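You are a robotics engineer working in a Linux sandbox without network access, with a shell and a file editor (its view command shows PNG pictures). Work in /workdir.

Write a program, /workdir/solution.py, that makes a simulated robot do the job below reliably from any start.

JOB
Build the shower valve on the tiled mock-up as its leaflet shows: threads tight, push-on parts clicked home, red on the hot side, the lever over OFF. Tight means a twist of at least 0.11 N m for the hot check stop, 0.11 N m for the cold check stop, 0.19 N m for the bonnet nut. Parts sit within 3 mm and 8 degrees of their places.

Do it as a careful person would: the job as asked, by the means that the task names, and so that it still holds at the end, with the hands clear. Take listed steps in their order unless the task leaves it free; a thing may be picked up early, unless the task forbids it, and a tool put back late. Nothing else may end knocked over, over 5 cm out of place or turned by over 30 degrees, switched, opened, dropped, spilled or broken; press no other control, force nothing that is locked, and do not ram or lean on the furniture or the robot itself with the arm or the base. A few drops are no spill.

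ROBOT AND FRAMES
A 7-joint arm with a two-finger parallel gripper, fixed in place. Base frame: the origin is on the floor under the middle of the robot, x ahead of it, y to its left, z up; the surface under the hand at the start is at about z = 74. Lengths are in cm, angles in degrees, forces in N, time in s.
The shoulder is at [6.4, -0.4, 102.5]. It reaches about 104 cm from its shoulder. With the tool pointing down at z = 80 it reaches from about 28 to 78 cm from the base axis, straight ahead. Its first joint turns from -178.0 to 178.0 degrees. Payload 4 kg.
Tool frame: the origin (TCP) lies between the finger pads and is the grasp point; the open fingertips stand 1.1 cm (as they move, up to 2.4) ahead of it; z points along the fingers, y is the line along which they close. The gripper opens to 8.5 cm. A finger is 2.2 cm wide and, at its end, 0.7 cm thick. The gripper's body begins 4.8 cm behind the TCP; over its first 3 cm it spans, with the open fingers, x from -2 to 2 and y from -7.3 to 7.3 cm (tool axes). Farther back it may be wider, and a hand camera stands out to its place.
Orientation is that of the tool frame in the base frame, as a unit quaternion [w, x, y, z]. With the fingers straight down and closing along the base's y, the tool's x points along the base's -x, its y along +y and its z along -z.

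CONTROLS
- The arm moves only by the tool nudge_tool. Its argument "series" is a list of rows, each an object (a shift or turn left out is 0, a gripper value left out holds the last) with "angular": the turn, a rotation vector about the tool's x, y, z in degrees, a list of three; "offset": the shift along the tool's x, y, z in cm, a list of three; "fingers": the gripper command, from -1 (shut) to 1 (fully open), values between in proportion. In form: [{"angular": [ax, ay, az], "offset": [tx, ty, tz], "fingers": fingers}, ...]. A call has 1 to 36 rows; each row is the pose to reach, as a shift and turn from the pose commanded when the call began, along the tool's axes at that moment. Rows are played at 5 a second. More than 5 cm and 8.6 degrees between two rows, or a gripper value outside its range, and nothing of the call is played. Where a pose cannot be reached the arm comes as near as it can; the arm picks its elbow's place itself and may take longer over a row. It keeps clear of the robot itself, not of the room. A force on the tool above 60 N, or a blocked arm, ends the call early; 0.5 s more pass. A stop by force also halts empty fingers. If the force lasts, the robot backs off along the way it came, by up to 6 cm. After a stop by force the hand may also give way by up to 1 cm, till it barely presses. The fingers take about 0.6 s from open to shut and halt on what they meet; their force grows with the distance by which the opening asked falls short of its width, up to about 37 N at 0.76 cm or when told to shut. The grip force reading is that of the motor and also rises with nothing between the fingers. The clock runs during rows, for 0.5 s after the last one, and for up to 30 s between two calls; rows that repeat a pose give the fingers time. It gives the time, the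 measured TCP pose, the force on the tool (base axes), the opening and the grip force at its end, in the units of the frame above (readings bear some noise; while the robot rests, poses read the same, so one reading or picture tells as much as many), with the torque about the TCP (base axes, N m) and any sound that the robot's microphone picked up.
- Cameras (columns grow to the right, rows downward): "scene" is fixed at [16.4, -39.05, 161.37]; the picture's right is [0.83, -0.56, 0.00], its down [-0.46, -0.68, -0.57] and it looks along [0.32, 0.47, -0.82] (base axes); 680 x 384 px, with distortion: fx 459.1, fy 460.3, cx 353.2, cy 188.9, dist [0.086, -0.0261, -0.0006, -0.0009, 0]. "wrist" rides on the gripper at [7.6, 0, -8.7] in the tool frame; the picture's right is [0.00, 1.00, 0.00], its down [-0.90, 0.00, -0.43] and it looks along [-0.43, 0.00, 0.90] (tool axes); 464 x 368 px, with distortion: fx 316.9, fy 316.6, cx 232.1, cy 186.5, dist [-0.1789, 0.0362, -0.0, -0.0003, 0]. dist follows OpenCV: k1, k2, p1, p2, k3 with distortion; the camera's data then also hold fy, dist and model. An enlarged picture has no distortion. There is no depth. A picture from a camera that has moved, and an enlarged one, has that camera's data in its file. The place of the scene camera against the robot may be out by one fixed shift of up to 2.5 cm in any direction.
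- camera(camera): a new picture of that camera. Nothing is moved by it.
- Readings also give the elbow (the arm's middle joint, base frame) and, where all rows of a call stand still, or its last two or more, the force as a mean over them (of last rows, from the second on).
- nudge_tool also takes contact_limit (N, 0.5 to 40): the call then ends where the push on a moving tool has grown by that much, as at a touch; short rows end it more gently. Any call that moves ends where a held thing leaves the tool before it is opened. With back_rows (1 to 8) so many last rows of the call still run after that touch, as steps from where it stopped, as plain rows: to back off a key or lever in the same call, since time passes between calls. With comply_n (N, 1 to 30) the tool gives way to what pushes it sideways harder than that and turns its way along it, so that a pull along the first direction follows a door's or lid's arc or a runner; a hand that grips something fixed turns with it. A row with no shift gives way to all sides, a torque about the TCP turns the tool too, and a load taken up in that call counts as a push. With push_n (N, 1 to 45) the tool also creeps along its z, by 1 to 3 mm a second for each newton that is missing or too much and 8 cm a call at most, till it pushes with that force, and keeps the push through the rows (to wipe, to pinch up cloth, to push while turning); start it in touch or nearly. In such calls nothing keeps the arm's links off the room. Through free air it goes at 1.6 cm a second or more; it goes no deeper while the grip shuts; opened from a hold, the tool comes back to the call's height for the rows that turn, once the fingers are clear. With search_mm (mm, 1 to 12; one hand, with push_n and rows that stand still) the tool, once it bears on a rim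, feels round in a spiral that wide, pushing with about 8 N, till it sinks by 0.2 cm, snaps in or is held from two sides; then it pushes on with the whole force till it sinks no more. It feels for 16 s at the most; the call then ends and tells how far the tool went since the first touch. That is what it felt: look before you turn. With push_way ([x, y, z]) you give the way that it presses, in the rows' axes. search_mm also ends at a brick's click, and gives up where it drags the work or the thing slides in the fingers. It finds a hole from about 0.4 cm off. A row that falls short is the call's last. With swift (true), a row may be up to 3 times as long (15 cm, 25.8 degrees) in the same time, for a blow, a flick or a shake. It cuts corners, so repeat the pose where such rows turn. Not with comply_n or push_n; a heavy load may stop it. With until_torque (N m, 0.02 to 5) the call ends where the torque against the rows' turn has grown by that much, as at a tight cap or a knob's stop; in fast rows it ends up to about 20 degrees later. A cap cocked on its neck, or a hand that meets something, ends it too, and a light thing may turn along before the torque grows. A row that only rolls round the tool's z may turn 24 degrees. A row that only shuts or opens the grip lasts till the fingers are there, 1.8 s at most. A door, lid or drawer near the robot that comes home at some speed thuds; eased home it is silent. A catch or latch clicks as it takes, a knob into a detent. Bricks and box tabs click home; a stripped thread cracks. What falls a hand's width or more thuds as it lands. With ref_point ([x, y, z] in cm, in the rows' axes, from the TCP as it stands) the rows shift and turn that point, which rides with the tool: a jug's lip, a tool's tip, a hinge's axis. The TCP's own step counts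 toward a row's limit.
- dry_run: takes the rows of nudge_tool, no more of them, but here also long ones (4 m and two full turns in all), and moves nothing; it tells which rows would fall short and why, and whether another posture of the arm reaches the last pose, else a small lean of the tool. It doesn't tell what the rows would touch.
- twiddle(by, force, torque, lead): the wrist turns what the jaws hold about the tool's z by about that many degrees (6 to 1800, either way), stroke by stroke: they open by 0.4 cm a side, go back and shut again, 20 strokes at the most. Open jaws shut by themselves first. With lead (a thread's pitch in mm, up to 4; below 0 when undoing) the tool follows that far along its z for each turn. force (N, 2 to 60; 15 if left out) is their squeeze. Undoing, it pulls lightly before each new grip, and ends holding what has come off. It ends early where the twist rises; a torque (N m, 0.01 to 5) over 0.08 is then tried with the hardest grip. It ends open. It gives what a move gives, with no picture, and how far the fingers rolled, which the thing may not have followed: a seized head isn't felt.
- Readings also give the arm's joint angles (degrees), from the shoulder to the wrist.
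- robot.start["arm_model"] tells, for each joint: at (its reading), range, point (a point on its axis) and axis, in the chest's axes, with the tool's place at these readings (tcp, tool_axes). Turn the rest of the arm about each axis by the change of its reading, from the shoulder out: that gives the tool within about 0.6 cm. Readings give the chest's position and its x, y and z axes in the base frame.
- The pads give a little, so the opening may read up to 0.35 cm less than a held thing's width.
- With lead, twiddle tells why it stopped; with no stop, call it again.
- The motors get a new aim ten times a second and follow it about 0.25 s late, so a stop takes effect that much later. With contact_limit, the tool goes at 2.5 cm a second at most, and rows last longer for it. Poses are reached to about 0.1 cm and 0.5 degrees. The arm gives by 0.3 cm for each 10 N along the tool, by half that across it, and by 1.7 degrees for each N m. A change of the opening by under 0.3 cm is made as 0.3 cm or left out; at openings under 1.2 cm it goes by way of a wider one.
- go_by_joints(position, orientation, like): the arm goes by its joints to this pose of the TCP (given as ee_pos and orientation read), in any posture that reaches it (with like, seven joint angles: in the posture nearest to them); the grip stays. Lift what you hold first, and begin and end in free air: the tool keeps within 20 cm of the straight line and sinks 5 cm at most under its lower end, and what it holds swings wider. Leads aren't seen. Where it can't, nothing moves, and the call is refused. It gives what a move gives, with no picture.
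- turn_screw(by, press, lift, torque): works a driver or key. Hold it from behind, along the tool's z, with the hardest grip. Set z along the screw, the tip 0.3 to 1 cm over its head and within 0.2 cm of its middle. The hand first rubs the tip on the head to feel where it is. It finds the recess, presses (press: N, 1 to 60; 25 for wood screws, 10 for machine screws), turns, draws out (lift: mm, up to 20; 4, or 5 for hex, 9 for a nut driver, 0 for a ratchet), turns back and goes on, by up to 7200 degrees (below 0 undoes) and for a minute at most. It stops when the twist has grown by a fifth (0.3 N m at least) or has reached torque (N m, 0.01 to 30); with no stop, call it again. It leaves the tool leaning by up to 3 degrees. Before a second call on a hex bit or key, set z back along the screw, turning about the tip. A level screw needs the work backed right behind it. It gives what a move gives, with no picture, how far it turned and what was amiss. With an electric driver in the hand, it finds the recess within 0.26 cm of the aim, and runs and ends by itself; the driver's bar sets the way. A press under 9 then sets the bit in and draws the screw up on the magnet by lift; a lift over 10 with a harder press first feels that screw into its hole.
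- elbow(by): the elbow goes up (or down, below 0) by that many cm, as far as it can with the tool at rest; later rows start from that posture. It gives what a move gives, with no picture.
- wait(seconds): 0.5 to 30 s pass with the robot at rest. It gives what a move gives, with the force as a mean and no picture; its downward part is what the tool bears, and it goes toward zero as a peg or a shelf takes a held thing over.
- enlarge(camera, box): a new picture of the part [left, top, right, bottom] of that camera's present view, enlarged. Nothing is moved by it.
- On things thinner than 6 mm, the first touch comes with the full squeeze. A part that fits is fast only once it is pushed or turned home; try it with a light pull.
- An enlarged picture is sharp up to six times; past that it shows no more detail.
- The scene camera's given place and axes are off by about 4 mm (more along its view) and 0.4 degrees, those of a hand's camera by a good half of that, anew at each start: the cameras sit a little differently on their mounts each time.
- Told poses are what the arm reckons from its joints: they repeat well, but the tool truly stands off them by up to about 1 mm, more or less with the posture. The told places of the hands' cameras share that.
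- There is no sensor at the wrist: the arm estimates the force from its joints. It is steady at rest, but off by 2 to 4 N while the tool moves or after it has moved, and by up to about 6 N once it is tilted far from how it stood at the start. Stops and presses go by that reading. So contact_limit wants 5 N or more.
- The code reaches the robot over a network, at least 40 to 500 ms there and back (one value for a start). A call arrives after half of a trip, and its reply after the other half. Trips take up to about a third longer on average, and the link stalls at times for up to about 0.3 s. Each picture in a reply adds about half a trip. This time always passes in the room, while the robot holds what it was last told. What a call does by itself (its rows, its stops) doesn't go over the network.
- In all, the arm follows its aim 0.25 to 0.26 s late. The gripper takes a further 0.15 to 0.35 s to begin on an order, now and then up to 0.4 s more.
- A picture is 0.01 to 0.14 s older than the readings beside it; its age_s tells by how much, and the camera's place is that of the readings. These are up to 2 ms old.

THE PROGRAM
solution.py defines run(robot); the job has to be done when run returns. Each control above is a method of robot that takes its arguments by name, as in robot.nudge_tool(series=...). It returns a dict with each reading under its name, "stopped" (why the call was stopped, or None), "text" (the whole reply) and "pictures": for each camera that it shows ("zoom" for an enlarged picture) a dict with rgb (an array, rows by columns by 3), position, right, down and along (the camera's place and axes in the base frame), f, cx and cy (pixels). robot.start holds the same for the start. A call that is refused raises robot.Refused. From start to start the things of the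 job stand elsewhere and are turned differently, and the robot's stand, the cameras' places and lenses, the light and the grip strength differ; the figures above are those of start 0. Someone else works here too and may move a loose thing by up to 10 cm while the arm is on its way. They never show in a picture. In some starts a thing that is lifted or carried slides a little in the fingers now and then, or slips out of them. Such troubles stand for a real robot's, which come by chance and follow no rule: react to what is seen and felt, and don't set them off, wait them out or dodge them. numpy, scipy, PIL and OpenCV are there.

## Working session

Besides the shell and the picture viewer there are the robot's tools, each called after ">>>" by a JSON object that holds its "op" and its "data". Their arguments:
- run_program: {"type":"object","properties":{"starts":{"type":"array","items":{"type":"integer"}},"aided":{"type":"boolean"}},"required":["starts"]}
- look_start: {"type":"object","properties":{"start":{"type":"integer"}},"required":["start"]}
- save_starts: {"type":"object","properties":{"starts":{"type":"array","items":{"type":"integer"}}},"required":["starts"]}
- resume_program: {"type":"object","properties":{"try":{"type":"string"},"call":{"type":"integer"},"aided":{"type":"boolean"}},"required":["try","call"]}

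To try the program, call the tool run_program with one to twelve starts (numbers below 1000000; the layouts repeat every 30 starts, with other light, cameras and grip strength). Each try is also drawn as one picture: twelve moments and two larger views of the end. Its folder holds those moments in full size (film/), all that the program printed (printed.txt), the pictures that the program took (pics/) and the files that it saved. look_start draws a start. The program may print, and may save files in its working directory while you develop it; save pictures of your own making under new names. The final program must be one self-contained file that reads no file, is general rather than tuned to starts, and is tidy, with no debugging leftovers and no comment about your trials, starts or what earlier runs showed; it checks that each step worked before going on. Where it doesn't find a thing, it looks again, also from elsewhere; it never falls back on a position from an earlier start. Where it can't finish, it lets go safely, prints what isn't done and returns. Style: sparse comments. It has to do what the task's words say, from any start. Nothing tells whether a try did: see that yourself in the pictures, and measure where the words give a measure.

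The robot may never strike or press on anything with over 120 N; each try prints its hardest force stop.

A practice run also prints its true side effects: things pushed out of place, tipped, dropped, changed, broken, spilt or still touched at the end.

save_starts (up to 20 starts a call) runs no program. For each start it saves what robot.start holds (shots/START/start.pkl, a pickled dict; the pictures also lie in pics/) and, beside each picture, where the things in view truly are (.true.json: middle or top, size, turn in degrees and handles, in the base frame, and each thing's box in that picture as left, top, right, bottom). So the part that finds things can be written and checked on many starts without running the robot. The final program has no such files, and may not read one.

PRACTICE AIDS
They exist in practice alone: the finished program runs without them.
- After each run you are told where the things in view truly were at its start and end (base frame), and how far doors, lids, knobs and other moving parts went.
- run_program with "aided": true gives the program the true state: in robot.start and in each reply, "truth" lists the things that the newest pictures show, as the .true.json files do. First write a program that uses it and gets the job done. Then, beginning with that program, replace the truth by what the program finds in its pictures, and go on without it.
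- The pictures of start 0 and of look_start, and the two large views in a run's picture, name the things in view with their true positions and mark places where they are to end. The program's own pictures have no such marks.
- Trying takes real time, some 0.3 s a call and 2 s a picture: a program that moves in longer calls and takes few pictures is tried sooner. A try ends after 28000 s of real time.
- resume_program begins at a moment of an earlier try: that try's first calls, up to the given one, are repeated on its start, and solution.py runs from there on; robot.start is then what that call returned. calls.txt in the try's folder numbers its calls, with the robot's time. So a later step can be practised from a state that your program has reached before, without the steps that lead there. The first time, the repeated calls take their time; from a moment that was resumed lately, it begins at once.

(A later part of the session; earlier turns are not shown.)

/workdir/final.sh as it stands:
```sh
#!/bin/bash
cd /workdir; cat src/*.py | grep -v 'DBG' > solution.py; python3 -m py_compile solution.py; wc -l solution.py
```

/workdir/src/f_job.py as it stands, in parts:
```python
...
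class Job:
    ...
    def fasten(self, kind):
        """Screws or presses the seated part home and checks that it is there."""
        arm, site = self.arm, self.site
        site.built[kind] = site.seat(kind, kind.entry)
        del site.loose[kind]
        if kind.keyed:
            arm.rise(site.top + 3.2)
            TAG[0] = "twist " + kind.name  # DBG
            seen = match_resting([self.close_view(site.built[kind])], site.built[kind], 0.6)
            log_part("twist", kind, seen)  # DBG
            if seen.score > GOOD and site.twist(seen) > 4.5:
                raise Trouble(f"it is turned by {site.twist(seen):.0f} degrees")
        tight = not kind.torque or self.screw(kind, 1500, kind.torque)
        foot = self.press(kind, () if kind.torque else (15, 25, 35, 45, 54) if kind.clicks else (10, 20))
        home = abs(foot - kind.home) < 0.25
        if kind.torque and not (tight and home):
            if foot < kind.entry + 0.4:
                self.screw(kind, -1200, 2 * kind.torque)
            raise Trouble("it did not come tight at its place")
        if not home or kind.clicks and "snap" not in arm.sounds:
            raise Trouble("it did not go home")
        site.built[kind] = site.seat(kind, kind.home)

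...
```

```bash
cd /workdir; cat src/d_arm.py src/e_site.py
```

```text
# ---------------------------------------------------------------- the arm

GIVE_UP, GIVE_OUT = 0.03, 0.013  # cm for each N


def hand_balls(width):
    """Balls (x, y, z, radius) in the tool frame that stand for the hand; the first twelve are the fingertips."""
    tip, half = fingertip(width), width / 2
    ends = [(x, s * (half + y), tip, 0) for s in (1, -1) for x in (-1.1, 0, 1.1) for y in (0, 0.75)]
    outline = [(0.8, half + 0.4, tip - 1.2, 0.3), (0.7, half + 1.0, tip - 1.4, 0.4), (0.7, half + 1.1, tip - 2.4, 0.5),
               (0.7, half + 1.2, tip - 3.5, 0.7), (1.0, half + 1.5, tip - 5, 1.0), (1.0, 3.9 + 0.28 * width, -5.2, 1.0),
               (0.8, 5.4 + 0.1 * width, -7.2, 1.1), (0.8, 5.0, -9.5, 1.4)]
    links = [(sx * x, sy * y, z, r) for x, y, z, r in outline for sx in (1, -1) for sy in (1, -1)]
    body = [(0, y, -6.8, 2) for y in (-2, 0, 2)] + [(0, 0, z, 4) for z in (-10, -13)]
    wrist = [(0, 0, z, 4.8) for z in (-17, -22, -27, -32)]
    fittings = [(8.3, 0, -10.4, 2), (5.5, 0, -12, 1.3), (6, 2.5, -16.5, 2.5), (6, -2.5, -16.5, 2.5), (-4.3, 0, -11, 2.2)]
    return np.array(ends + links + body + wrist + fittings, float)


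def moved(balls, p, R):
    return np.column_stack([balls[:, :3] @ R.T + p, balls[:, 3]])


def block(middle, yaw, half_u, half_v, radius, top):
    """Something in the way, as a rounded box that stands on the bench."""
    return [middle[0], middle[1], *heading(yaw)[:2], half_u, half_v, radius, top]


def plan_gaps(points, blocks):
    x, y, c, s, half_u, half_v, radius, _ = blocks.T
    dx, dy = points[..., 0, None] - x, points[..., 1, None] - y
    u, v = abs(dx * c + dy * s) - half_u, abs(dy * c - dx * s) - half_v
    return np.hypot(np.maximum(u, 0), np.maximum(v, 0)) + np.minimum(np.maximum(u, v), 0) - radius


def clearances(balls, blocks):
    """The least gap to each block."""
    side, over = plan_gaps(balls, blocks), balls[:, 2, None] - blocks[:, 7]
    gaps = np.hypot(np.maximum(side, 0), np.maximum(over, 0)) + np.minimum(np.maximum(side, over), 0)
    return (gaps - balls[:, 3, None]).min(0)


def lift_needed(balls, blocks, margin):
    """How far the balls have to rise to keep this margin to everything."""
    side, room = np.maximum(plan_gaps(balls, blocks), 0), balls[:, 3, None] + margin
    tops = np.where(side < room, blocks[:, 7] + np.sqrt(np.maximum(room ** 2 - side ** 2, 0)), 0)
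    return (np.maximum(tops.max(1), BENCH + room[:, 0]) - balls[:, 2]).max()


class Arm:
    def __init__(self, robot):
        self.robot, self.reply = robot, robot.start
        self.reach = Reach(robot.start)
        self.p, self.R = self.measured()
        self.shift, self.error = np.zeros(3), np.zeros(6)
        self.load = None
        self.held_width = 0.0
        self.sounds = ""
        self.lens = View(robot.start["pictures"]["wrist"])

    @property
    def width(self):
        return min(max(self.reply["gripper_width"], 0), 8.5)

    def measured(self):
        w, *xyz = self.reply["orientation"]
        return np.array(self.reply["ee_pos"]), Rotation.from_quat([*xyz, w]).as_matrix()

    def call(self, name, **arguments):
        try:
            self.reply = getattr(self.robot, name)(**arguments)
        except self.robot.Refused as refusal:
            raise Trouble(f"{name} was refused: {refusal}") from refusal
        self.sounds += " ".join(line for line in self.reply["text"].splitlines() if line.startswith("heard"))
        log_call(self, name, arguments)  # DBG
        if self.reply["stopped"] or name == "twiddle" or "push_n" in arguments or "out of reach" in self.reply["text"]:
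            self.p, self.R = self.measured()
        if self.load is not None and ("left the tool" in str(self.reply["stopped"]) or self.width < self.held_width - 0.7):
            self.load = None
            raise Dropped("the part slipped out of the fingers")
        return self.reply

    def play(self, poses, may_fall_short=False, **options):
        """Runs through the poses; tells whether a touch that was asked for ended it."""
        while poses:
            count = min(len(poses), 36)
            turns = [rotvec(self.R.T @ R) for _, R in poses[:count]]
            count = next((i + 1 for i, w in enumerate(turns) if np.linalg.norm(w) > 150), count)
            rows = [{"offset": (self.R.T @ (p - self.p)).tolist(), "angular": w.tolist()}
                    for (p, _), w in zip(poses[:count], turns)]
            before = self.p, self.R
            self.p, self.R = poses[count - 1]
            try:
                reply = self.call("nudge_tool", series=rows, **options)
            except Trouble as trouble:
                if not isinstance(trouble, Dropped):
                    self.p, self.R = before
                raise
            if reply["stopped"]:
                if "contact_limit" in options and "as much as was asked" in reply["stopped"]:
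                    return True
                if "left the tool" in reply["stopped"]:
                    return self.line(*poses[-1], step=1, **options)
                raise Trouble(reply["stopped"])
            if np.linalg.norm(self.measured()[0] - poses[count - 1][0]) > 0.4:
                self.p, self.R = self.measured()
                if "out of reach" in reply["text"] and np.linalg.norm(self.p - poses[count - 1][0]) > 1 and not may_fall_short:
                    raise Trouble("the arm fell short of its aim")
            poses = poses[count:]
        return False

    def line(self, p, R=None, step=2.5, rest=0, **options):
        R = self.R if R is None else R
        w = rotvec(R @ self.R.T)
        count = max(1, math.ceil(max(np.linalg.norm(p - self.p) / step, np.linalg.norm(w) / 7)))
        poses = [(self.p + s * (p - self.p), turn(w, s) @ self.R) for s in np.arange(1, count + 1) / count]
        return self.play(poses + poses[-1:] * rest, **options)

    def touch(self, p, step=0.4):
        """Feels its way toward p; tells whether something stopped it. The force reading jumps, so a stop has to repeat."""
        last = None
        for _ in range(6):
            if not self.line(p, step=step, contact_limit=7) or np.linalg.norm(self.p - p) < 0.15:
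                return False
            if last is not None and np.linalg.norm(self.p - last) < 0.15:
                break
            last = self.p
        return True

    def push(self, forces):
        """Bears down with each force in turn till something snaps; gives the height reached.

        The arm gives upward and outward under the load, and the rows take that back.
        """
        outward, upward, last = self.R.T @ heading(self.reach.azimuth(self.p)) * GIVE_OUT, self.R[2] * GIVE_UP, 0
        for force in forces:
            if last and "snap" in self.sounds:
                break
            options = {"push_n": force, "push_way": (-self.R[2]).tolist()} if force <= 45 else {}
            shift = (outward if options else outward + upward) * (last - force)
            self.call("nudge_tool", series=[{"offset": (shift * s).tolist()} for s in (0.6, 1, 1, 1, 1)], **options)
            last = force
            print("DBG push", force, self.reply["ee_pos"], self.reply["contact_force"], self.sounds)
        z = self.measured()[0][2]
        self.call("nudge_tool", series=[{"offset": ((outward + upward) * last * s).tolist()} for s in (0.5, 1)])
        self.p, self.R = self.measured()
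        return z

    def rise(self, z):
        """Straight up; after a push the arm first has to give back what it gave."""
        for _ in range(2):
            if self.p[2] < z - 0.1:
                self.line(at_height(self.p, z), step=1.2)

    def settle(self, p, R):
        """Goes to a pose close by and takes out what the arm misses it by."""
        self.line(p, R, step=1, rest=1)
        for _ in range(2):
            self.p, self.R = self.measured()
            if np.linalg.norm((self.p - p)[:2]) < 0.05 and np.linalg.norm(rotvec(self.R.T @ R)) < 0.4:
                break
            self.line(p, R, rest=1)

    def fingers(self, width):
        self.call("nudge_tool", series=[{"fingers": float(np.clip(width / 4.25 - 1, -1, 1))}])

    def release(self, width):
        self.load = None
        self.fingers(width)

    def balls(self):
        hand = hand_balls(self.width)
        return hand if self.load is None else np.vstack([hand, np.pad(self.load.skin, ((0, 0), (0, 1)))])

    def ways(self, goal):
        """Ways from here to the goal, the plainest first: round the shoulder, by the joints, drawn in between the ends."""
        reach, here, wrist = self.reach, (self.p, self.R), self.reply["joint angles"][6]
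        ends = np.array([[reach.azimuth(p), reach.radius(p), p[2], *hand_angles(R)] for p, R in (here, goal)])
        ends[:, 3] = wrap(ends[:, 3] - ends[:, 0])
        ends[0, 3] += 360 * round((wrist - ends[0, 3]) / 360)
        span = abs(ends[1] - ends[0])
        steps = np.linspace(*ends, 2 + int(max(np.linalg.norm(goal[0] - here[0]) / 2, (span[0] + span[3:].sum()) / 7)))
        if self.load is not None:
            steps[1:-1, 2] = ends[:, 2].min()
        yield [(at_height(reach.shoulder + radius * heading(azimuth), z), hand_axes(azimuth + roll, tilt, bank))
               for azimuth, radius, z, roll, tilt, bank in steps]
        first, last = reach.joints(*here), reach.joints(*goal)
        first[6] += 360 * round((wrist - first[6]) / 360)
        drawn_in = [[np.array([q[0], lift, 0, elbow, 0, 180 - lift - elbow, np.clip(q[6], -120, 120)]) for q in (first, last)]
                    for lift, elbow in ((40, 90), (25, 100), (20, 85), (40, 60), (10, 85))]
        for between in [[]] + drawn_in:
            postures = [q for a, b in itertools.pairwise([first, *between, last])
                        for q in np.linspace(a, b, 2 + int(abs(b - a) @ (0.6, 0.6, 0, 0.5, 0.15, 0.2, 0.15)))[1:]]
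            yield [here] + [reach.pose(q) for q in postures]

    def raised(self, poses, blocks, margin):
        """The way lifted over what stands in it; None if that is out of reach."""
        balls, index = self.balls(), np.arange(len(poses))
        heights = np.array([p[2] + max(lift_needed(moved(balls, p, R), blocks, margin), 0) for p, R in poses])
        heights = (heights - 1.5 * np.maximum(abs(index - index[:, None]) - 2, 0)).max(1)
        poses = [(at_height(p, z), R) for (p, R), z in zip(poses, heights)]
        return poses if min(self.reach.room(*pose) for pose in poses) > min(self.reach.room(self.p, self.R), 0) - 3 else None

    def travel(self, p, R, blocks, margin=2.0):
        self.untangle()
        here, goal = (self.p, self.R), (p, R)
        poses = next(filter(None, (self.raised(way, blocks, gap) for gap in (margin, 0.5) for way in self.ways(goal))), None)
        if poses is None:
            raise Trouble("there is no way there")
        poses.append(goal)
        poses = resampled([here] + poses, 3 if self.load is None else 1.8) + [goal]
        turned = np.cumsum([0] + [np.linalg.norm(rotvec(b[1] @ a[1].T)) for a, b in zip(poses, poses[1:])])
        legs = turned * math.ceil(turned[-1] / 100) // (turned[-1] + 1)
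        for leg in np.unique(legs):
            self.play([pose for pose, own in zip(poses, legs) if own == leg])
            if abs(self.reply["joint angles"][2]) > 22:
                self.call("elbow", by=30)

    def untangle(self):
        """Where the shoulder or the wrist has flipped, brings the arm back, high up, to the posture that plans count on."""
        reach, joints = self.reach, self.reply["joint angles"]
        if joints[5] > 0 and abs(reach.joints(self.p, self.R)[0] - joints[0]) < 90:
            return
        azimuth = reach.azimuth(self.p)
        p, R = at_height(reach.shoulder + 45 * heading(azimuth), 106), hand_axes(azimuth)
        unwound = self.R @ turn(UP, math.copysign(25, joints[6]))
        for pose in ((self.p + 6 * UP, unwound), (p, unwound)):
            self.line(*pose, may_fall_short=True)
        x, y, z, w = Rotation.from_matrix(R).as_quat()
        self.call("go_by_joints", position=p.tolist(), orientation=[w, x, y, z], like=reach.joints(p, R).tolist())
        self.p, self.R = self.measured()

    def look(self, site, p=None, size=None):
        """A picture of the hand camera: all of it, or enlarged to show this size round a point."""
        if p is None:
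            picture = self.robot.camera(camera="wrist")["pictures"]["wrist"]
        else:
            self.lens.origin, self.lens.axes = self.p + self.R @ LENS, self.R @ LENS_AXES
            half = self.lens.size * np.clip(size / self.lens.pixel(p) / self.lens.size[1], 1 / 6, 1) / 2
            middle = np.clip(self.lens.project(p), half, self.lens.size - half)
            box = np.r_[middle - half, middle + half].round().astype(int).tolist()
            picture = self.robot.enlarge(camera="wrist", box=box)["pictures"]["zoom"]
        view = View(picture).mount(self.shift, self.error)
        view.reading, view.opening, view.site = self.measured()[0], self.width, site
        log_view(self, view, picture)  # DBG
        return view


def resampled(poses, step):
    """The same way in even steps that a row may take."""
    turns = [rotvec(b[1] @ a[1].T) for a, b in zip(poses, poses[1:])]
    lengths = [max(np.linalg.norm(b[0] - a[0]) / step, np.linalg.norm(w) / 7.5, 1e-6)
               for a, b, w in zip(poses, poses[1:], turns)]
    marks = np.r_[0, np.cumsum(lengths)]
    rows = []
    for mark in np.linspace(0, marks[-1], math.ceil(marks[-1]) + 1)[1:]:
        i = min(np.searchsorted(marks, mark) - 1, len(turns) - 1)
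        share = (mark - marks[i]) / lengths[i]
        rows.append((poses[i][0] + share * (poses[i + 1][0] - poses[i][0]), turn(turns[i], share) @ poses[i][1]))
    return rows


def camera_pose(target, distance, yaw, tilt):
    """The hand's pose from which the camera looks straight at the target."""
    R = hand_axes(yaw, tilt)
    return target - R @ (LENS + LENS_AXES[:, 2] * distance), R


# ---------------------------------------------------------------- the bench and plans on it

# Beyond the work place: u, v, half the extent along each, and the height that is kept clear of.
KEEP_OUT = [(0, 73, 25, 30, 10), (35, 78, 17, 30, 28), (0, -88, 60, 30, 21), (70, 0, 30, 110, 40)]


class Site:
    """What is known of the bench. The mock-up's axes: u toward the leaflet, v toward HOT."""

    def __init__(self, middle, yaw):
        self.middle, self.yaw = middle, yaw
        self.tile, self.leaflet = np.zeros(3), None
        self.loose, self.built = {}, {VALVE: self.seat(VALVE, VALVE.home)}

    def at(self, u, v, z=BENCH):
        return at_height(self.middle + u * heading(self.yaw) + v * heading(self.yaw + 90), z)

    def place(self, points):
        return np.moveaxis((points - self.middle) @ turn(UP, self.yaw)[:, :2], -1, 0)

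    def seat(self, kind, foot):
        return Part(kind, self.at(0, kind.side, TILE + foot), turn(UP, self.yaw + 180))

    def twist(self, part):
        """How far a keyed part is turned from the way it should point."""
        return abs(wrap(bearing(part.R[:, 0]) - self.yaw - 180)) * part.kind.keyed

    def seats(self, part):
        kind, off = part.kind, part.p - self.seat(part.kind, 0).p
        return (np.linalg.norm(off[:2]) < 0.35 and kind.home - 0.4 < off[2] < kind.entry + 0.35
                and part.axis[2] > 0.99 and self.twist(part) < 4)

    @property
    def top(self):
        return max(part.hull[:, 2].max() for part in self.built.values())

    @property
    def mockup(self):
        return np.array([block(self.middle, self.yaw, TILE_HALF, TILE_HALF, 0, TILE)])

    def blocks(self, but=None):
        foot, yaw = self.leaflet or (self.at(TILE_HALF + 2, 0), self.yaw)
        half = LEAFLET_HALF + (1.5 if self.leaflet else 8)
        rows = [block(foot + heading(yaw) * LEAFLET_RUN * (1 + share) / 2, yaw, LEAFLET_RUN * (1 - share) / 2 + 0.3, half, 0,
                      BENCH + LEAFLET_RISE * (share + 1 / 20)) for share in np.arange(20) / 20]
        rows += [*self.mockup, block(self.middle, self.yaw, 1, TILE_HALF + 2.2, 0, TILE - 1.5)]
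        rows += [block(self.at(u, v), self.yaw, half_u, half_v, 0, BENCH + height) for u, v, half_u, half_v, height in KEEP_OUT]
        parts = [part for part in (*self.loose.values(), *self.built.values()) if part.kind is not but]
        return np.array(rows + [row for part in parts for row in part.blocks()])

    def levels(self):
        """The heights of the tops that a part could rest on."""
        parts = [*self.built.values()] + [part for part in self.loose.values() if part.kind is PLATE]
        return sorted({BENCH, TILE} | {round(row[7] - 0.1, 1) for part in parts for row in part.blocks()})

    def open_at(self, level, but):
        """A test for the places where a part could rest at this level."""
        blocks = self.blocks(but)
        higher, under = blocks[blocks[:, 7] > level + 0.15], blocks[abs(blocks[:, 7] - level - 0.05) <= 0.1]

        def test(points):
            coarse = points[::3, ::3]
            free = (plan_gaps(coarse, higher) > 0).all(-1) & ((level == BENCH) | (plan_gaps(coarse, under) < 0).any(-1))
            return free.repeat(3, 0).repeat(3, 1)[:points.shape[0], :points.shape[1]]

        return test

    def free_spots(self, reach, kind, near):
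        """Places on the bench with room for the part and the hand, the best first."""
        spots = np.array([self.at(u, v) for u in range(-26, 9, 3) for v in range(-38, 33, 3)])
        gaps = np.minimum(plan_gaps(spots, self.blocks(kind)).min(1) - kind.span / 2, 7)
        costs = [abs(reach.radius(spot) - 56) / 8 + np.linalg.norm(spot - near) / 25 for spot in spots] - gaps
        return spots[np.argsort(costs)[:4]]


def strain(reach, p, R, balls, blocks, margin=1.2):
    """How awkward a pose of the hand is; infinite where it is out of reach or hits something."""
    room = reach.room(p, R)
    if room < 0:
        return math.inf
    balls = moved(balls, p, R)
    gaps = clearances(balls, blocks)
    if gaps.min() < 0.08 or (balls[:, 2] - balls[:, 3]).min() < BENCH + 0.1:
        return math.inf
    roll = wrap(hand_angles(R)[0] - reach.azimuth(p))
    return 0.004 * max(25 - room, 0) ** 2 + 2 * (np.maximum(1 - gaps / margin, 0) ** 2).sum() + 0.002 * abs(roll)


def lean_cost(tilt):
    """Leaning costs more with the camera on the low side."""
    return abs(tilt) / 30 + (tilt / (80 if tilt > 0 else 50)) ** 2


def vantage(reach, site, target, distance, along=None):
    """A pose of the open hand from which the camera sees the target: from above, or slanting along a way."""
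    blocks, balls, poses = site.blocks(), hand_balls(8.5), []
    for yaw, tilt, extra in itertools.product(range(0, 360, 20), (-24, -10, 0, 12, 25, 38, 50, 62, 74), (0, 6)):
        p, R = camera_pose(target, distance + extra, site.yaw + yaw, tilt)
        sight = R @ LENS_AXES[:, 2]
        line = np.pad(target - np.outer(np.linspace(3, distance, 20), sight), ((0, 0), (0, 1)))
        hidden = target[2] < TILE and clearances(line, site.mockup).min() < 1.5
        slant = math.degrees(math.acos(min(-sight[2], 1)))
        wish = abs(slant - 15) / 25 if along is None else 5 * abs(abs(sight @ along) - 0.65)
        poses.append((wish + 3 * hidden + extra / 10, p, R))
    best = (math.inf,)
    for cost, p, R in sorted(poses, key=lambda pose: pose[0]):
        if cost < best[0]:
            best = min(best, (cost + strain(reach, p, R, balls, blocks, 3), p, R), key=lambda pose: pose[0])
    if len(best) == 1:
        raise Trouble("there is no place to look from")
    return best[1:]


@dataclass
class Grasp:
    p: np.ndarray
    R: np.ndarray
    held: Part       # in the hand's axes
    width: float
    opening: float
    away: np.ndarray  # the way out


def holds(line, width, opening, limits):
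    """Where in the hand the middle of a line to be gripped lies best, also off to either side, and how good that is.

    The fingertips stay beyond each limit, a plane given by its normal and its level from that middle.
    """
    tip = fingertip(width)
    across, depth = (a.ravel() for a in np.meshgrid(np.linspace(-1.2, 1.2, 25), np.arange(-0.9, 1.6, 0.05)))
    places = np.column_stack([across, 0 * across, tip - depth])
    points = places[:, None] + np.linspace(-0.5, 0.5, 21)[:, None] * line
    length = ((abs(points[..., 0]) < 1.05) & (points[..., 2] < tip - 0.05)).mean(1) * np.linalg.norm(line)
    tips = np.vstack([hand_balls(w)[:12, :3] for w in (width, opening)])
    free = length > 0.25
    for normal, level in limits:
        free &= (tips @ normal).min() - places @ normal >= level
    merit = np.minimum(length, 1.7) - 0.2 * abs(across) + 0.05 * depth
    choices = [(free, 0), (free & (across > 0.55), 2), (free & (across < -0.55), 2)]
    return [(places[some][merit[some].argmax()], merit[some].max() - loss) for some, loss in choices if some.any()]


def grasps(part, limit):
    """Ways to take the part that keep the fingertips beyond a plane in its axes, with their costs, the cheapest first."""
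    kind, slanted, rows = part.kind, part.slanted, []
    grips = [(*grip, False) for grip in kind.grips]
    if abs(part.axis[2]) < 0.2 and kind.height < 6 and not kind.keyed and limit[0][2] < 0.5:
        grips.append((0, kind.height, kind.height, 0, True))
    any_yaw = not slanted and (limit[0][2] > 0.5 or not kind.keyed)
    banks = (0, 8, -8, 15, -15, 22, -22, 28, -28) if slanted or kind.keyed else (0,)
    tilts = (0, 8, -8, 16, -16, 24, -24, 32, -32, 40, -40, 48, -48, 55, 62)
    for rank, tilt, bank, spare in itertools.product(range(len(grips)), tilts, banks, (1.5, 0.7)):
        low, high, width, wall, ends = grips[rank]
        if ends and bank:
            continue
        middle, known = part.p + part.axis * (low + high) / 2, {}
        along = bearing(part.axis) + 90 * ends if slanted else bearing(part.R[:, 0]) + 90
        for yaw in range(0, 360, 10) if any_yaw else (along, along + 180):
            R, level = hand_axes(yaw, tilt, bank), hand_axes(yaw, tilt)
            axes = level.T @ part.squared_to(level).R
            key = 0 if any_yaw else yaw
            if key not in known:
                line = axes[:, 0] * kind.radius if ends else axes[:, 2] * (high - low)
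                limits = [(R[2], part.hull[:, 2].min() + 0.2 - middle[2]),
                          (axes @ limit[0], limit[1] - limit[0][2] * (low + high) / 2),
                          (-wall * axes[:, 2], (low - high) / 2)]
                known[key] = holds(line, width, width + spare, limits)
            for place, merit in known[key]:
                held = Part(kind, place - axes[:, 2] * (low + high) / 2, axes)
                cost = lean_cost(tilt) + abs(bank) / (8 if slanted else 3) + rank + (spare < 1) + 2 - merit
                rows.append((cost, Grasp(middle - R @ place, R, held, width, width + spare, R @ level[2])))
    return sorted(rows, key=lambda row: row[0])


def repeat_cost(grasp, failed):
    return 4 * sum(np.linalg.norm(other.p - grasp.p) < 3 and np.trace(other.R.T @ grasp.R) > 2.8 for other in failed)


def awkward_grasp(reach, site, part, failed):
    """Any pinch that gets a cornered part out; the jaws may turn it as they close."""
    kind, blocks, best = part.kind, site.blocks(part.kind), (math.inf,)
    skin = part.skin
    level, middle = skin[:, 2].min(), skin.mean(0)
    heights = {level + 0.25, max(level + 0.25, middle[2] - 0.5)}
    for yaw, tilt, bank in itertools.product(range(0, 360, 15), (0, 4, -4, 9, -9, 16, -16, 26, -26, 40), (0, 14, -14, 28, -28)):
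        R = hand_axes(site.yaw + yaw, tilt, bank)
        for across, height in itertools.product(np.linspace(-1, 1, 11) * (kind.span / 2 + 0.3), heights):
            tip = at_height(middle + across * heading(site.yaw + yaw), height + 1.1 * abs(R[2, 0]) + 2 * abs(R[2, 1]))
            x, y, z = ((skin - tip) @ R).T
            near, firm = y[(abs(x) < 1.3) & (z < 0.2)], y[(abs(x) < 1) & (z < -0.15)]
            if len(firm) < 6 or np.ptp(near) > 7.7:
                continue
            width, opening = np.ptp(firm) + 0.01, np.ptp(near) + 0.8
            cost = 20 * np.ptp(y[abs(x) < 2.5]) / width + 3 * abs(across) / kind.span + lean_cost(tilt) + abs(bank) / 10
            p = tip + R @ (0, (near.max() + near.min()) / 2, -fingertip(width))
            if cost < best[0] and reach.room(p + 4 * UP, R) > 0:
                cost += strain(reach, p, R, np.vstack([hand_balls(opening), hand_balls(width)]), blocks)
                grasp = Grasp(p, R, part.into(p, R), width, opening, R @ hand_axes(0, tilt)[2])
                best = min(best, (cost + repeat_cost(grasp, failed), grasp), key=lambda row: row[0])
    if len(best) == 1:
        raise Trouble("the hand cannot take it where it lies")
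    return best[1]


def hand_for(held, goal):
    R = goal.R @ held.R.T
    return goal.p - R @ held.p, R


def setting(reach, site, held, width, rest, spots, slack=0.0):
    """The best goal for the held part, on its seat or, with a rest, on one of the spots: its cost and the goal."""
    kind = held.kind
    blocks, balls, best = site.blocks(kind), hand_balls(width + 0.8), (math.inf, None)
    goals = [kind.resting(rest, spot, 0, BENCH) for spot in spots] if rest else [site.seat(kind, kind.entry)]
    for goal, spin in itertools.product(goals, [0] if kind.keyed and not rest else range(0, 360, 15)):
        goal = goal.shifted(0, UP * spin)
        p, R = hand_for(held, goal)
        if abs(R[2, 1]) < 0.1 + slack and R[2, 2] < 0.05 + slack and reach.room(p + UP * 7, R) > 0:
            radial = abs(goal.axis @ heading(reach.azimuth(goal.p)))
            cost = strain(reach, p + UP * slack, R, balls, blocks) + lean_cost(hand_angles(R)[1]) + 3 * radial
            best = min(best, (cost, goal), key=lambda row: row[0])
    return best


def plan_move(reach, site, part, failed=()):
    """How to take the part, and how to set it down on the bench first where it cannot go straight to its seat."""
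    kind, spots = part.kind, site.free_spots(reach, part.kind, part.middle)
    blocks = np.vstack([site.blocks(kind), *part.blocks(1)])
    ways = [None, UPRIGHT] if part.axis[2] > 0.7 else [None, UPRIGHT, kind.lying] if part.axis[2] > -0.7 else [kind.lying]
    best = (math.inf,)
    for rank, (rest, slack) in enumerate([(rest, 0) for rest in ways] + [(ways[-1], 0.6)]):
        resting, known = rest and kind.resting(rest, np.zeros(3), 0, 0), {}
        if best[0] < 7 * rank:
            break
        for cost, grasp in grasps(part, (resting.R[2], 0.2 - slack - resting.p[2]) if rest else (UP, kind.floor)):
            cost += 7 * rank + repeat_cost(grasp, failed)
            if cost < best[0] and reach.room(grasp.p + 4 * grasp.away, grasp.R) > 0:
                cost += strain(reach, grasp.p, grasp.R, np.vstack([hand_balls(grasp.opening), hand_balls(grasp.width)]), blocks)
                if cost < best[0]:
                    key = tuple(np.r_[grasp.held.R.ravel(), grasp.held.p].round(1))
                    if key not in known:
                        known[key] = setting(reach, site, grasp.held, grasp.width, rest, spots, slack)[0]
                    best = min(best, (cost + known[key], grasp, rest), key=lambda row: row[0])
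    return best[1:] or (awkward_grasp(reach, site, part, failed), AS_HELD)
```

```bash
cd /workdir; cat src/c_view.py src/cc_find.py
```

```text
# ---------------------------------------------------------------- pictures

class View:
    """A picture and the place it was taken from. Camera axes are the columns right, down, along."""

    def __init__(self, picture):
        self.rgb = picture["rgb"].astype(np.float32)
        self.told = np.array(picture["position"]), np.column_stack([picture[k] for k in ("right", "down", "along")])
        self.origin, self.axes = self.told
        self.f = np.array([picture["f"], picture.get("fy", picture["f"])])
        self.middle = np.array([picture["cx"], picture["cy"]]) - 0.5
        self.dist = np.array(picture.get("dist", np.zeros(5)), float)
        self.size = np.array(self.rgb.shape[1::-1])
        self.log = np.log(self.rgb + 12)
        self.fields = {}

    def mount(self, shift, error):
        """Corrects the told place by a shift in base axes and an error (move, turn) in the camera's axes."""
        origin, axes = self.told
        self.origin = origin - shift + axes @ error[:3]
        self.axes = axes @ turn(error[3:], 1)
        R = axes @ LENS_AXES.T
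        self.tool = origin - shift - R @ LENS, R
        return self

    def project(self, points):
        local = (points - self.origin) @ self.axes
        xy = local[..., :2] / np.maximum(local[..., 2:], 0.1)
        if self.dist.any():
            k1, k2, p1, p2, _ = self.dist
            x, y = xy[..., 0], xy[..., 1]
            r2 = np.minimum(x * x + y * y, 1.5)
            skew = np.stack([2 * p1 * x * y + p2 * (r2 + 2 * x * x), p1 * (r2 + 2 * y * y) + 2 * p2 * x * y], -1)
            xy = xy * (1 + k1 * r2 + k2 * r2 * r2)[..., None] + np.clip(skew, -0.01, 0.01)
        return xy * self.f + self.middle

    def on_plane(self, uv, z):
        xy = (np.asarray(uv, float) - self.middle) / self.f
        xy = cv2.undistortPoints(xy.reshape(-1, 1, 2), np.eye(3), self.dist).reshape(xy.shape)
        rays = xy @ self.axes[:, :2].T + self.axes[:, 2]
        return self.origin + rays * (z - self.origin[2]) / rays[..., 2:]

    def inside(self, uv, border=2):
        return ((uv > border) & (uv < self.size - 1 - border)).all(-1)

    def pixel(self, p):
        """The size of a pixel at that point."""
        return (p - self.origin) @ self.axes[:, 2] / self.f[0]

    def normals(self, points, pieces):
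        uv = self.project(points)
        along = unit(self.project(points + 0.1 * pieces) - uv)
        return uv, along[..., ::-1] * [1, -1]

    def shows(self, points):
        """Which points are in the picture and not behind the fingers, the leaflet or the mock-up."""
        x, y, z = np.moveaxis((points - self.tool[0]) @ self.tool[1] - LENS, -1, 0)
        seen = self.inside(self.project(points))
        for face in (1.3, 0, -1.3):
            share = (LENS[0] - face) / np.maximum(-x, 1e-6)
            out, back = abs(y * share) - self.opening / 2, fingertip(self.opening) - LENS[2] - z * share
            seen &= ~((share < 1) & (back > -0.2) & (out > -0.1) & (out < 1.1 + 0.5 * back))
        if self.site.leaflet:
            foot, yaw = self.site.leaflet
            sheet = turn(UP, yaw) @ turn([0, 1, 0], -math.degrees(math.atan2(LEAFLET_RISE, LEAFLET_RUN)))
            eye, local = (self.origin - foot) @ sheet, (points - foot) @ sheet
            up, v, _ = np.moveaxis(eye + (local - eye) * eye[2] / np.maximum(eye[2] - local[..., 2:], 0.01), -1, 0)
            seen &= (local[..., 2] > -0.5) | (abs(v) > LEAFLET_HALF) | (up < 0) | (up > math.hypot(LEAFLET_RUN, LEAFLET_RISE))
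        share = (TILE - points[..., 2:]) / (self.origin[2] - points[..., 2:])
        u, v = abs(self.site.place(points + share * (self.origin - points)))
        return seen & ((share[..., 0] < 0.03) | (np.maximum(u, v) > TILE_HALF) | (u < SLOT_U) & (v < SLOT_V))

    def field(self, sigma):
        sigma = round(max(sigma, 0.8), 1)
        if sigma not in self.fields:
            self.fields[sigma] = edge_field(self.rgb, sigma)
        return self.fields[sigma]


def sample(image, uv):
    uv = np.asarray(uv, np.float32)
    flat = uv.reshape(-1, 2)
    flat = np.resize(flat, (len(flat) // 256 + 1, 256, 2))
    values = cv2.remap(image, flat, None, cv2.INTER_LINEAR, borderMode=cv2.BORDER_REPLICATE)
    return values.reshape(-1, *image.shape[2:])[:uv.size // 2].reshape(uv.shape[:-1] + image.shape[2:])


def blur(image, sigma):
    return cv2.GaussianBlur(image, (0, 0), sigma)


def peak(values, steps):
    """The place and height of each row's highest value, between the steps."""
    i = np.clip(values.argmax(1), 1, len(steps) - 2)
    a, b, c = (values[np.arange(len(values)), i + k] for k in (-1, 0, 1))
    shift = np.clip((a - c) / np.minimum(2 * (a - 2 * b + c), -1e-9), -1, 1)
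    return steps[i] + shift * (steps[1] - steps[0]), np.where(b >= np.maximum(a, c), b, 0)


def spot_mockup(view):
    """The rough place and turn of the tiled top, and how well it matches."""
    cell, corner = 0.5, np.array([-20.0, -100.0])
    grid = np.stack(np.meshgrid(np.arange(260), np.arange(400), indexing="ij"), -1) * cell + corner
    uv = view.project(np.dstack([grid, np.full(grid.shape[:2], TILE)]))
    red, green, blue = np.moveaxis(sample(view.log, uv) * view.inside(uv)[..., None], -1, 0)
    teal = np.clip((green - red) / 0.07, 0, 1) * np.clip((green - blue) / 0.04 + 3, 0, 1)
    x, y = np.mgrid[-36:37, -36:37] * cell
    best = (-1.0,)
    for yaw in range(0, 180, 3):
        c, s, _ = heading(yaw)
        u, v = abs(x * c + y * s), abs(y * c - x * s)
        slot, far = (u < SLOT_U) & (v < SLOT_V), np.maximum(u, v)
        tile, rim = (far < TILE_HALF) & ~slot, (far > TILE_HALF) & (far < TILE_HALF + 2)
        kernel = tile / tile.sum() - 0.4 * slot / slot.sum() - 0.4 * rim / rim.sum()
        score = cv2.filter2D(teal, -1, kernel.astype(np.float32))
        best = max(best, (float(score.max()), int(score.argmax()), yaw))
    score, index, yaw = best
    middle = at_height(grid.reshape(-1, 2)[index], TILE)
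    labels = middle + np.outer([LABEL_V, -LABEL_V], heading(yaw + 90))
    hot, cold = sample(blur(view.log[..., 0] - view.log[..., 2], 0.5 / view.pixel(middle)), view.project(labels))
    return score * (abs(hot - cold) > 0.25), middle, yaw if hot > cold else yaw - 180


def find_label(view, middle, yaw, side):
    """Where the HOT (side 1) or the COLD (side -1) label lies in the picture; None if it is not seen whole."""
    u, v = heading(yaw), heading(yaw + 90)
    place = at_height(middle, TILE + 0.03) + side * LABEL_V * v
    steps = np.arange(-70, 71) * 0.05
    grid = place + steps[:, None, None] * u + steps[:, None] * v
    ink = sample(view.rgb[..., 1 - side] - view.rgb[..., 1], view.project(grid))
    inside, around = (cv2.boxFilter(ink, -1, size) for size in ((61, 29), (65, 45)))
    i, j = np.add(np.unravel_index((inside - around)[35:-35, 25:-25].argmax(), (71, 91)), (35, 25))
    place = grid[i, j]
    if not view.shows(place + np.array([a * u + b * v for a in (-1.2, 1.2) for b in (-2, 2)])).all():
        return None
    ink, steps = blur(view.rgb[..., 1 - side] - view.rgb[..., 1], 0.8), np.linspace(-0.4, 0.4, 41)
    for across, along, half, length in [(u, v, 0.7, 1.2), (v, u, 1.5, 0.45)] * 2:
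        line = place + np.linspace(-length, length, 15)[:, None] * along
        out = (half + steps[:, None, None]) * across
        sides = np.array([sample(ink, view.project(line + s * out)).mean(1) for s in (1, -1)])
        offsets, falls = peak(-np.gradient(ndimage.gaussian_filter1d(sides, 25 * view.pixel(place)), axis=1), steps)
        if falls.min() <= 0 or abs(offsets.mean()) > 0.12 or np.ptp(sides, axis=1).min() < 25:
            return None
        place = place + across * (offsets[0] - offsets[1]) / 2
    return view.project(place)


def fit_mockup(views, middle, yaw):
    """Fits the mock-up's place and the hand camera's mounting error to the labels as seen from several sides."""
    shift = np.median([v.mount(np.zeros(3), np.zeros(6)).tool[0] - v.reading for v in views], axis=0)

    def misfit(x, found):
        rows = [(view.mount(shift, x[3:]).on_plane(uv, TILE + 0.03) - side * LABEL_V * heading(x[2] + 90))[:2] - x[:2]
                for view, side, uv in found]
        return np.concatenate(rows + [x[3:] * 0.1])

    x = np.r_[middle[:2], yaw, np.zeros(6)]
    for scale in (0.3, 0.1):
        found = [(view, side, find_label(view.mount(shift, x[3:]), x, x[2], side)) for view in views for side in (1, -1)]
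        found = [row for row in found if row[2] is not None]
        fit = least_squares(misfit, x, args=(found,), loss="cauchy", f_scale=scale)
        x = fit.x
    print("DBG fit", x.round(2), len(found), np.sqrt(np.mean(fit.fun[:-6] ** 2)).round(3))
    if (abs(fit.fun[:-6]) < 0.1).sum() < 14:
        raise Trouble("the labels do not fit their pictures")
    return at_height(x, TILE), x[2], shift, x[3:]


# ---------------------------------------------------------------- finding parts

CHANCE = 0.22  # the score that a wrong fit may get from the grain and from other things


def edge_field(image, sigma):
    """Each pixel's edge as its doubled angle, of length 1 where it stands clear of the grain; also the grain."""
    smooth = blur(image, sigma)
    gx, gy = (cv2.Sobel(smooth, -1, *order) / 8 for order in ((1, 0), (0, 1)))
    xx, yy, xy = (np.einsum("ijk,ijk->ij", a, b) for a, b in ((gx, gx), (gy, gy), (gx, gy)))
    grain = 2.2 * math.sqrt(np.median(xx + yy)) + 0.3 / sigma
    return np.dstack([xx - yy, 2 * xy]) / (xx + yy + grain ** 2)[..., None], smooth, grain


def doubled(normals):
    x, y = normals[..., 0], normals[..., 1]
    return np.stack([x * x - y * y, 2 * x * y], -1)


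def likeness(log, tile, paints):
    red, green, blue = np.moveaxis(log - tile, -1, 0)
    table = np.array(list(PAINTS.values()), np.float32)[paints]
    off = (np.stack([red - green, green - blue, green], -1) - table[..., :3]) / table[..., 3:]
    return 1 / (1 + (off * off).sum(-1) ** 2)


def visible(view, part):
    """What the view shows of the part, and which share of its edges that is."""
    others = [other for other in view.site.built.values()
              if other.kind is not part.kind and np.linalg.norm(other.middle - part.middle) < 10]
    edges, pieces, patches, paints = part.seen_from(view.origin, others)
    e, c = view.shows(edges), view.shows(patches)
    return edges[e], pieces[e], patches[c], paints[c], e.sum() / max(len(e), 1)


def agreement(view, edges, pieces, patches, paints, sigma):
    """How well edges and paint agree with the picture; the points may be stacks of several poses."""
    uv, normals = view.normals(edges, pieces)
    lengths = np.linalg.norm(pieces, axis=-1)
    lines = ((sample(view.field(sigma)[0], uv) * doubled(normals)).sum(-1) * lengths).sum(-1) / np.maximum(lengths.sum(-1), 3)
    if len(paints) < 4:
        return lines
    paint = likeness(sample(view.log, view.project(patches)), view.site.tile, paints).mean(-1)
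    return lines * np.minimum(0.2 + 1.2 * paint, 1)


def rated(views, part):
    scores, lengths = [], []
    for view in views:
        *seen, share = visible(view, part)
        scores.append(agreement(view, *seen, 0.025 / view.pixel(part.middle)) * min(share / 0.75, 1))
        lengths.append(np.linalg.norm(seen[1], axis=1).sum() / max(min(share / 0.75, 1), 0.3) + 1e-6)
    score = float(np.average(scores, weights=lengths))
    return replace(part, score=score, evidence=(score - CHANCE) * sum(lengths))


def soundness(views, part):
    """The score, held down by the direction whose edges agree worst, where a fit to some other thing's edge fails."""
    directions, worst = doubled(np.array([heading(angle) for angle in range(0, 180, 15)])), []
    for view in views:
        edges, pieces, patches, paints, _ = visible(view, part)
        weights = np.maximum(directions @ doubled(view.normals(edges, pieces)[1]).T, 0) ** 2
        sigma = 0.025 / view.pixel(part.middle)
        worst.append(agreement(view, edges, 5 * weights[..., None] * pieces, patches, paints, sigma).min())
    return (part.score + np.mean(worst)) / 2


def edge_offsets(view, part, ways, reach):
    """For each edge point: how the ways move it across its edge, how far off the edge is seen and how clearly."""
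    edges, pieces, *_ = visible(view, part)
    pixel, steps = view.pixel(part.middle), np.linspace(-reach, reach, 33)
    _, smooth, grain = view.field(min(reach / 8, 0.04) / pixel)
    uv, normals = view.normals(edges, pieces)
    across = np.gradient(sample(smooth, uv[:, None] + steps[:, None] / pixel * normals[:, None]), steps / pixel, axis=1)
    slope = np.linalg.norm(across, axis=-1)
    crest = (slope >= np.roll(slope, 1, 1)) & (slope >= np.roll(slope, -1, 1)) & (abs(steps) < reach)
    merit = crest * slope / (slope + 2 * grain) * np.exp(-(steps / reach) ** 2 * 1.5)
    offsets, height = peak(slope * (abs(np.arange(33) - merit.argmax(1)[:, None]) <= 1), steps)
    moves = [way[:3] + np.cross(np.radians(way[3:]), edges - part.middle) for way in ways]
    effect = np.column_stack([((view.project(edges + 0.01 * move) - uv) * normals).sum(1) for move in moves]) * pixel * 100
    return effect, offsets, height ** 2 / (height ** 2 + 4 * grain ** 2)


def pull_to_edges(views, part, ways):
    """Moves the part in these ways till its edges lie on those seen."""
    total, prior = np.zeros(len(ways)), 0.01
    for reach in np.geomspace(0.4, max(0.08, 1.5 * min(view.pixel(part.middle) for view in views)), 5):
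        effect, offsets, trust = map(np.concatenate, zip(*(edge_offsets(view, part, ways, reach) for view in views)))
        step = np.zeros(len(ways))
        for _ in range(5):
            weights = trust / (1 + ((effect @ step - offsets) / (reach / 3)) ** 2)
            step = np.linalg.solve(effect.T * weights @ effect + prior * np.eye(len(ways)),
                                   effect.T @ (weights * offsets) - prior * total)
        total += step
        part = part.shifted(*np.split(step @ ways, 2))
    return rated(views, part)


def match(views, part, shifts, spins=(), starts=2):
    """The best fit of the part within these shifts and turns, each to either side."""
    ways = np.array([[*shift, 0, 0, 0] for shift in shifts] + [[0, 0, 0, *spin] for spin in spins])
    spread = np.linalg.norm(ways / np.repeat([0.12, min(20 / part.kind.span, 5)], 3), axis=1)
    count = int(np.clip(np.prod(np.maximum(spread, 1)), 20, 3000))
    moves, spins = np.split((qmc.Halton(len(ways), seed=0).random(count) * 2 - 1) @ ways, 2, axis=1)
    turns = Rotation.from_rotvec(spins, degrees=True).as_matrix().transpose(0, 2, 1)

    def tried(points):
        return (points - part.middle) @ turns + (part.middle + moves)[:, None]

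    merits, hulls, seeds = np.zeros(count), tried(part.hull[::5]), [part]
    for view in views:
        edges, pieces, patches, paints, _ = visible(view, part)
        merits += agreement(view, tried(edges), pieces @ turns, tried(patches), paints, 0.09 / view.pixel(part.middle))
    for _ in range(starts):
        best = merits.argmax()
        seeds.append(part.shifted(moves[best], spins[best]))
        merits[np.linalg.norm(hulls - hulls[best], axis=-1).mean(1) < 0.4] = -1
    return likeliest(pull_to_edges(views, seed, ways) for seed in seeds)


def likeliest(fits):
    return max(fits, key=lambda fit: fit.evidence if fit.evidence > 0 else fit.score - 1)


def beats(fit, plainer):
    return fit.evidence > plainer.evidence + 0.15 * abs(plainer.evidence) + 2


def distinct(fits):
    """The fits that differ from all better ones, the best first."""
    kept = []
    for fit in sorted(fits, key=lambda fit: -fit.score):
        if all(np.linalg.norm(fit.middle - other.middle) > 0.5 or fit.axis @ other.axis < 0.97 for other in kept):
            kept.append(fit)
    return kept


def match_resting(views, part, reach, starts=2):
    turns = part.kind.keyed or part.slanted
    return match(views, part, np.eye(3)[:2] * reach, [UP * min(20 * reach, 25)] * int(turns), starts)


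def match_free(views, part, reach, lean):
    """A fit that does not count on the part resting on a level top; the first view gives its bearing."""
    sight = views[0].axes.T * np.array([[0.6], [0.6], [reach]])
    sight[2] = unit(part.middle - views[0].origin) * reach
    return match(views, part, sight, part.R.T[:2 + part.kind.keyed] * lean, starts=4)


def sightings(view, kind, rest, level, allowed):
    """The likeliest places in the whole picture for a part that rests in this way, each fitted."""
    cell = 0.2
    z = np.median(kind.resting(rest, np.zeros(3), 0, level).seen_from(1000 * UP)[0][:, 2])
    corners = view.on_plane(np.array([[0, 0], [1, 0], [0, 1], [1, 1]]) * view.size, z)[:, :2]
    middle = view.on_plane(view.middle, z)[:2]
    low, high = np.maximum(corners.min(0), middle - 36), np.minimum(corners.max(0), middle + 36)
    x, y = np.meshgrid(np.arange(low[0], high[0], cell), np.arange(low[1], high[1], cell))
    grid = np.dstack([x, y, np.full(x.shape, z)])
    free, border = allowed(grid) & view.inside(view.project(grid)), int(kind.span / cell) + 1
    if not free.any():
        return []
    crop = tuple(slice(max(i.min() - border, 0), i.max() + border) for i in free.nonzero())
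    grid, free = grid[crop], free[crop]
    shown = view.shows(grid)
    plan = sample(blur(view.rgb, 0.3 * cell / view.pixel(at_height(middle, z))), view.project(grid))
    lines = blur(edge_field(plan, 0.7)[0], 0.8) * shown[..., None]
    slant = (view.origin - at_height(middle, z)) / (view.origin[2] - z)

    @functools.cache
    def layer(k):
        values = lines[..., k] if k < 2 else likeness(np.log(plan + 12), view.site.tile, k - 2) * shown
        return np.pad(values, border).astype(np.float32)

    def gather(points, indices, weights):
        total = np.zeros(free.shape, np.float32)
        cells = ((points - (points[:, 2:] - z) * slant) / cell).round().astype(int).clip(-border, border) + border
        for (column, row, _), k, weight in zip(cells, indices, weights):
            total += np.float32(weight) * layer(k)[row:row + free.shape[0], column:column + free.shape[1]]
        return total / max(len(points), 1)

    yaws = np.arange(0, 360, 12 if kind.span > 8 else 20) if kind.keyed or rest[0] % 180 else [0]
    scores = []
    for yaw in yaws:
        edges, pieces, patches, paints = kind.resting(rest, np.zeros(3), yaw, level).seen_from(1000 * slant)
        weights, halves = -doubled(unit(pieces - pieces[:, 2:] * slant)), []
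        for sign in (1, -1):
            some = np.flatnonzero(sign * weights @ doubled(heading(yaw)) > 0)
            some = some[np.linspace(0, len(some) - 1, min(len(some), 45)).astype(int)]
            halves.append(sum(gather(edges[some], [k] * len(some), weights[some, k]) for k in (0, 1)))
        score = 0.6 * np.minimum(*halves) + 0.4 * np.maximum(*halves)
        paint = gather(patches, 2 + paints, np.ones(len(paints)))
        scores.append((score + 0.15) * (0.1 + paint if len(paints) else 1))
    best, turned = np.max(scores, axis=0) * free, np.argmax(scores, axis=0)
    found = []
    for least in best.max() * np.array([0, 0, 0.75, 0.8, 0.85]):
        index = np.unravel_index(best.argmax(), best.shape)
        if best[index] > max(least, 0.1):
            found.append(match_resting([view], kind.resting(rest, grid[index], yaws[turned[index]], level), 0.5, 1))
        best[np.linalg.norm(grid - grid[index], axis=-1) < 2] = 0
    return found


def leaning_plates(view):
    """Fits of the trim plate at any slant, from the red and blue spots that could be its dots."""
    pixel, rays, fits = view.pixel(view.on_plane(view.middle, TILE)), [], []
    for colour, other in ((0, 1), (2, 0)):
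        tint = view.log[..., colour] - view.log[..., other]
        like = blur(tint, 0.6 / pixel) - blur(tint, 1.2 / pixel)
        spots = np.argwhere((like == ndimage.maximum_filter(like, 9)) & (like > 0.05))
        spots = spots[np.argsort(-like[tuple(spots.T)])[:7], ::-1]
        rays.append([unit(view.on_plane(uv, TILE) - view.origin) for uv in spots])
    outline = PLATE.resting(UPRIGHT, np.zeros(3), 0, 0).seen_from(1000 * UP)
    (red_dot, blue_dot), none = (body.p for body in PLATE.bodies[1:]), np.zeros(0)
    for red, blue in itertools.product(*rays):
        poses = []
        for ratio, roll in itertools.product(np.geomspace(0.75, 1.33, 35), range(-48, 49, 4)):
            y = blue * ratio - red
            x = unit(np.cross(y, UP))
            R = np.column_stack([x, unit(y), np.cross(x, unit(y))]) @ turn([0, 1, 0], roll)
            p = view.origin + red * np.linalg.norm(blue_dot - red_dot) / max(np.linalg.norm(y), 0.01) - R @ red_dot
            if R[2, 2] > 0.6 and BENCH - 1 < p[2] - PLATE.radius * math.hypot(*R[:2, 2]) < TILE + 6:
                poses.append((p, R.T))
        if poses:
            places, turns = map(np.array, zip(*poses))
            merits = agreement(view, outline[0] @ turns + places[:, None], outline[1] @ turns, none, none, 0.18 / pixel)
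            fits.append((merits.max(), Part(PLATE, places[merits.argmax()], turns[merits.argmax()].T)))
    return [match_free([view], part, 1, 5) for _, part in sorted(fits, key=lambda fit: -fit[0])[:2]]


def find_leaflet(views, middle, yaw):
    """The middle of the leaflet's lower edge and the way it leans back; None if it is not seen."""
    slope = unit([LEAFLET_RUN, 0, LEAFLET_RISE])
    foot = [((0.2, v, 0.3), (-0.6, v, 0)) for v in np.linspace(-20, 20, 30)]
    sides = [(s * slope + (0, side * (LEAFLET_HALF - 0.4), 0), s * slope + (0, side * (LEAFLET_HALF + 0.6), 0))
             for s in np.linspace(1, 10, 10) for side in (1, -1)]
    pairs = np.array(foot + sides)
    u, v = np.meshgrid(np.arange(TILE_HALF, 28, 0.3), np.arange(-10, 14, 0.5))
    places = at_height(middle, BENCH) + np.outer(u, heading(yaw)) + np.outer(v, heading(yaw + 90))
    best = (0.0, None)
    for turned in yaw + np.arange(-8, 8.1, 1.5):
        points = places[:, None, None] + pairs @ turn(UP, turned).T
        steps = []
        for view in views:
            uv = view.project(points)
            blue = sample(view.log[..., 2], uv)
            steps.append(np.clip(blue[..., 0] - blue[..., 1], 0, 0.3) * view.inside(uv).all(-1))
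        scores = np.max(steps, axis=0).mean(1)
        if scores.max() > max(best[0], 0.15):
            best = scores.max(), (places[scores.argmax()], turned)
    print("DBG leaflet", round(float(best[0]), 2), best[1] and (best[1][0] + heading(best[1][1]) * 9.65).round(1), best[1] and round(best[1][1] - 90, 1))
    return best[1]
```

```bash
cd /workdir; sed -i 's/        home = abs(foot - kind.home) < 0.25/        home = -0.4 < foot - kind.home < 0.25/' src/f_job.py; ./final.sh; grep -n "DBG\|pickle\|open(\|TAG\|log_part\|log_call\|log_view\|log_held\|truth\|Spy" solution.py; python3 -m pyflakes solution.py 2>&1 | head; awk 'length > 130' solution.py | wc -l; grep -n "#" solution.py | head -60; cp solution.py dev/final_v1.py
```

```text
1763 solution.py
python3.13: No module named pyflakes
0
36:# ---------------------------------------------------------------- geometry
130:# ---------------------------------------------------------------- the parts
213:    grips: tuple = ()      # from which height to which the jaws may take it, its width there, and the end they may not pass
214:    floor: float = 0.0     # the fingertips stay this far over its foot when it is set in
215:    entry: float = 0.0     # its foot over the tile when it is set in
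216:    home: float = 0.0      # its foot over the tile at the end
217:    press: tuple = ()      # the opening and the height with which the fingertips bear on it
218:    torque: float = 0.0    # for threads, in N m
220:    side: float = 0.0      # from the valve's middle toward HOT
221:    rests: tuple = (UPRIGHT, LYING, (180, 0))  # the ways it can lie, as tipped by and spun by; the usual one first
243:    score: float = 0.0     # how well it agreed with the pictures, up to 1
244:    evidence: float = 0.0  # the same, summed along its edges
245:    views: tuple = ()      # the close looks that it was fitted to
324:# Against the tile, in logarithms: red over green, green over blue, green; then how far each may be off.
379:# ---------------------------------------------------------------- pictures
546:# ---------------------------------------------------------------- finding parts
548:CHANCE = 0.22  # the score that a wrong fit may get from the grain and from other things
798:# ---------------------------------------------------------------- the arm
800:GIVE_UP, GIVE_OUT = 0.03, 0.013  # cm for each N
1063:# ---------------------------------------------------------------- the bench and plans on it
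1065:# Beyond the work place: u, v, half the extent along each, and the height that is kept clear of.
1180:    held: Part       # in the hand's axes
1183:    away: np.ndarray  # the way out
1309:# ---------------------------------------------------------------- the job
1312:# Where the camera looks, in the mock-up's axes; for the labels also from how far, and the hand's roll and tilt.
1317:GOOD = 0.33  # the score of a fit
1318:FAINT, SURE = 0.2, 0.44  # its soundness
1355:    # -------- finding things
1502:    # -------- moving parts
1631:    # -------- making parts fast
```

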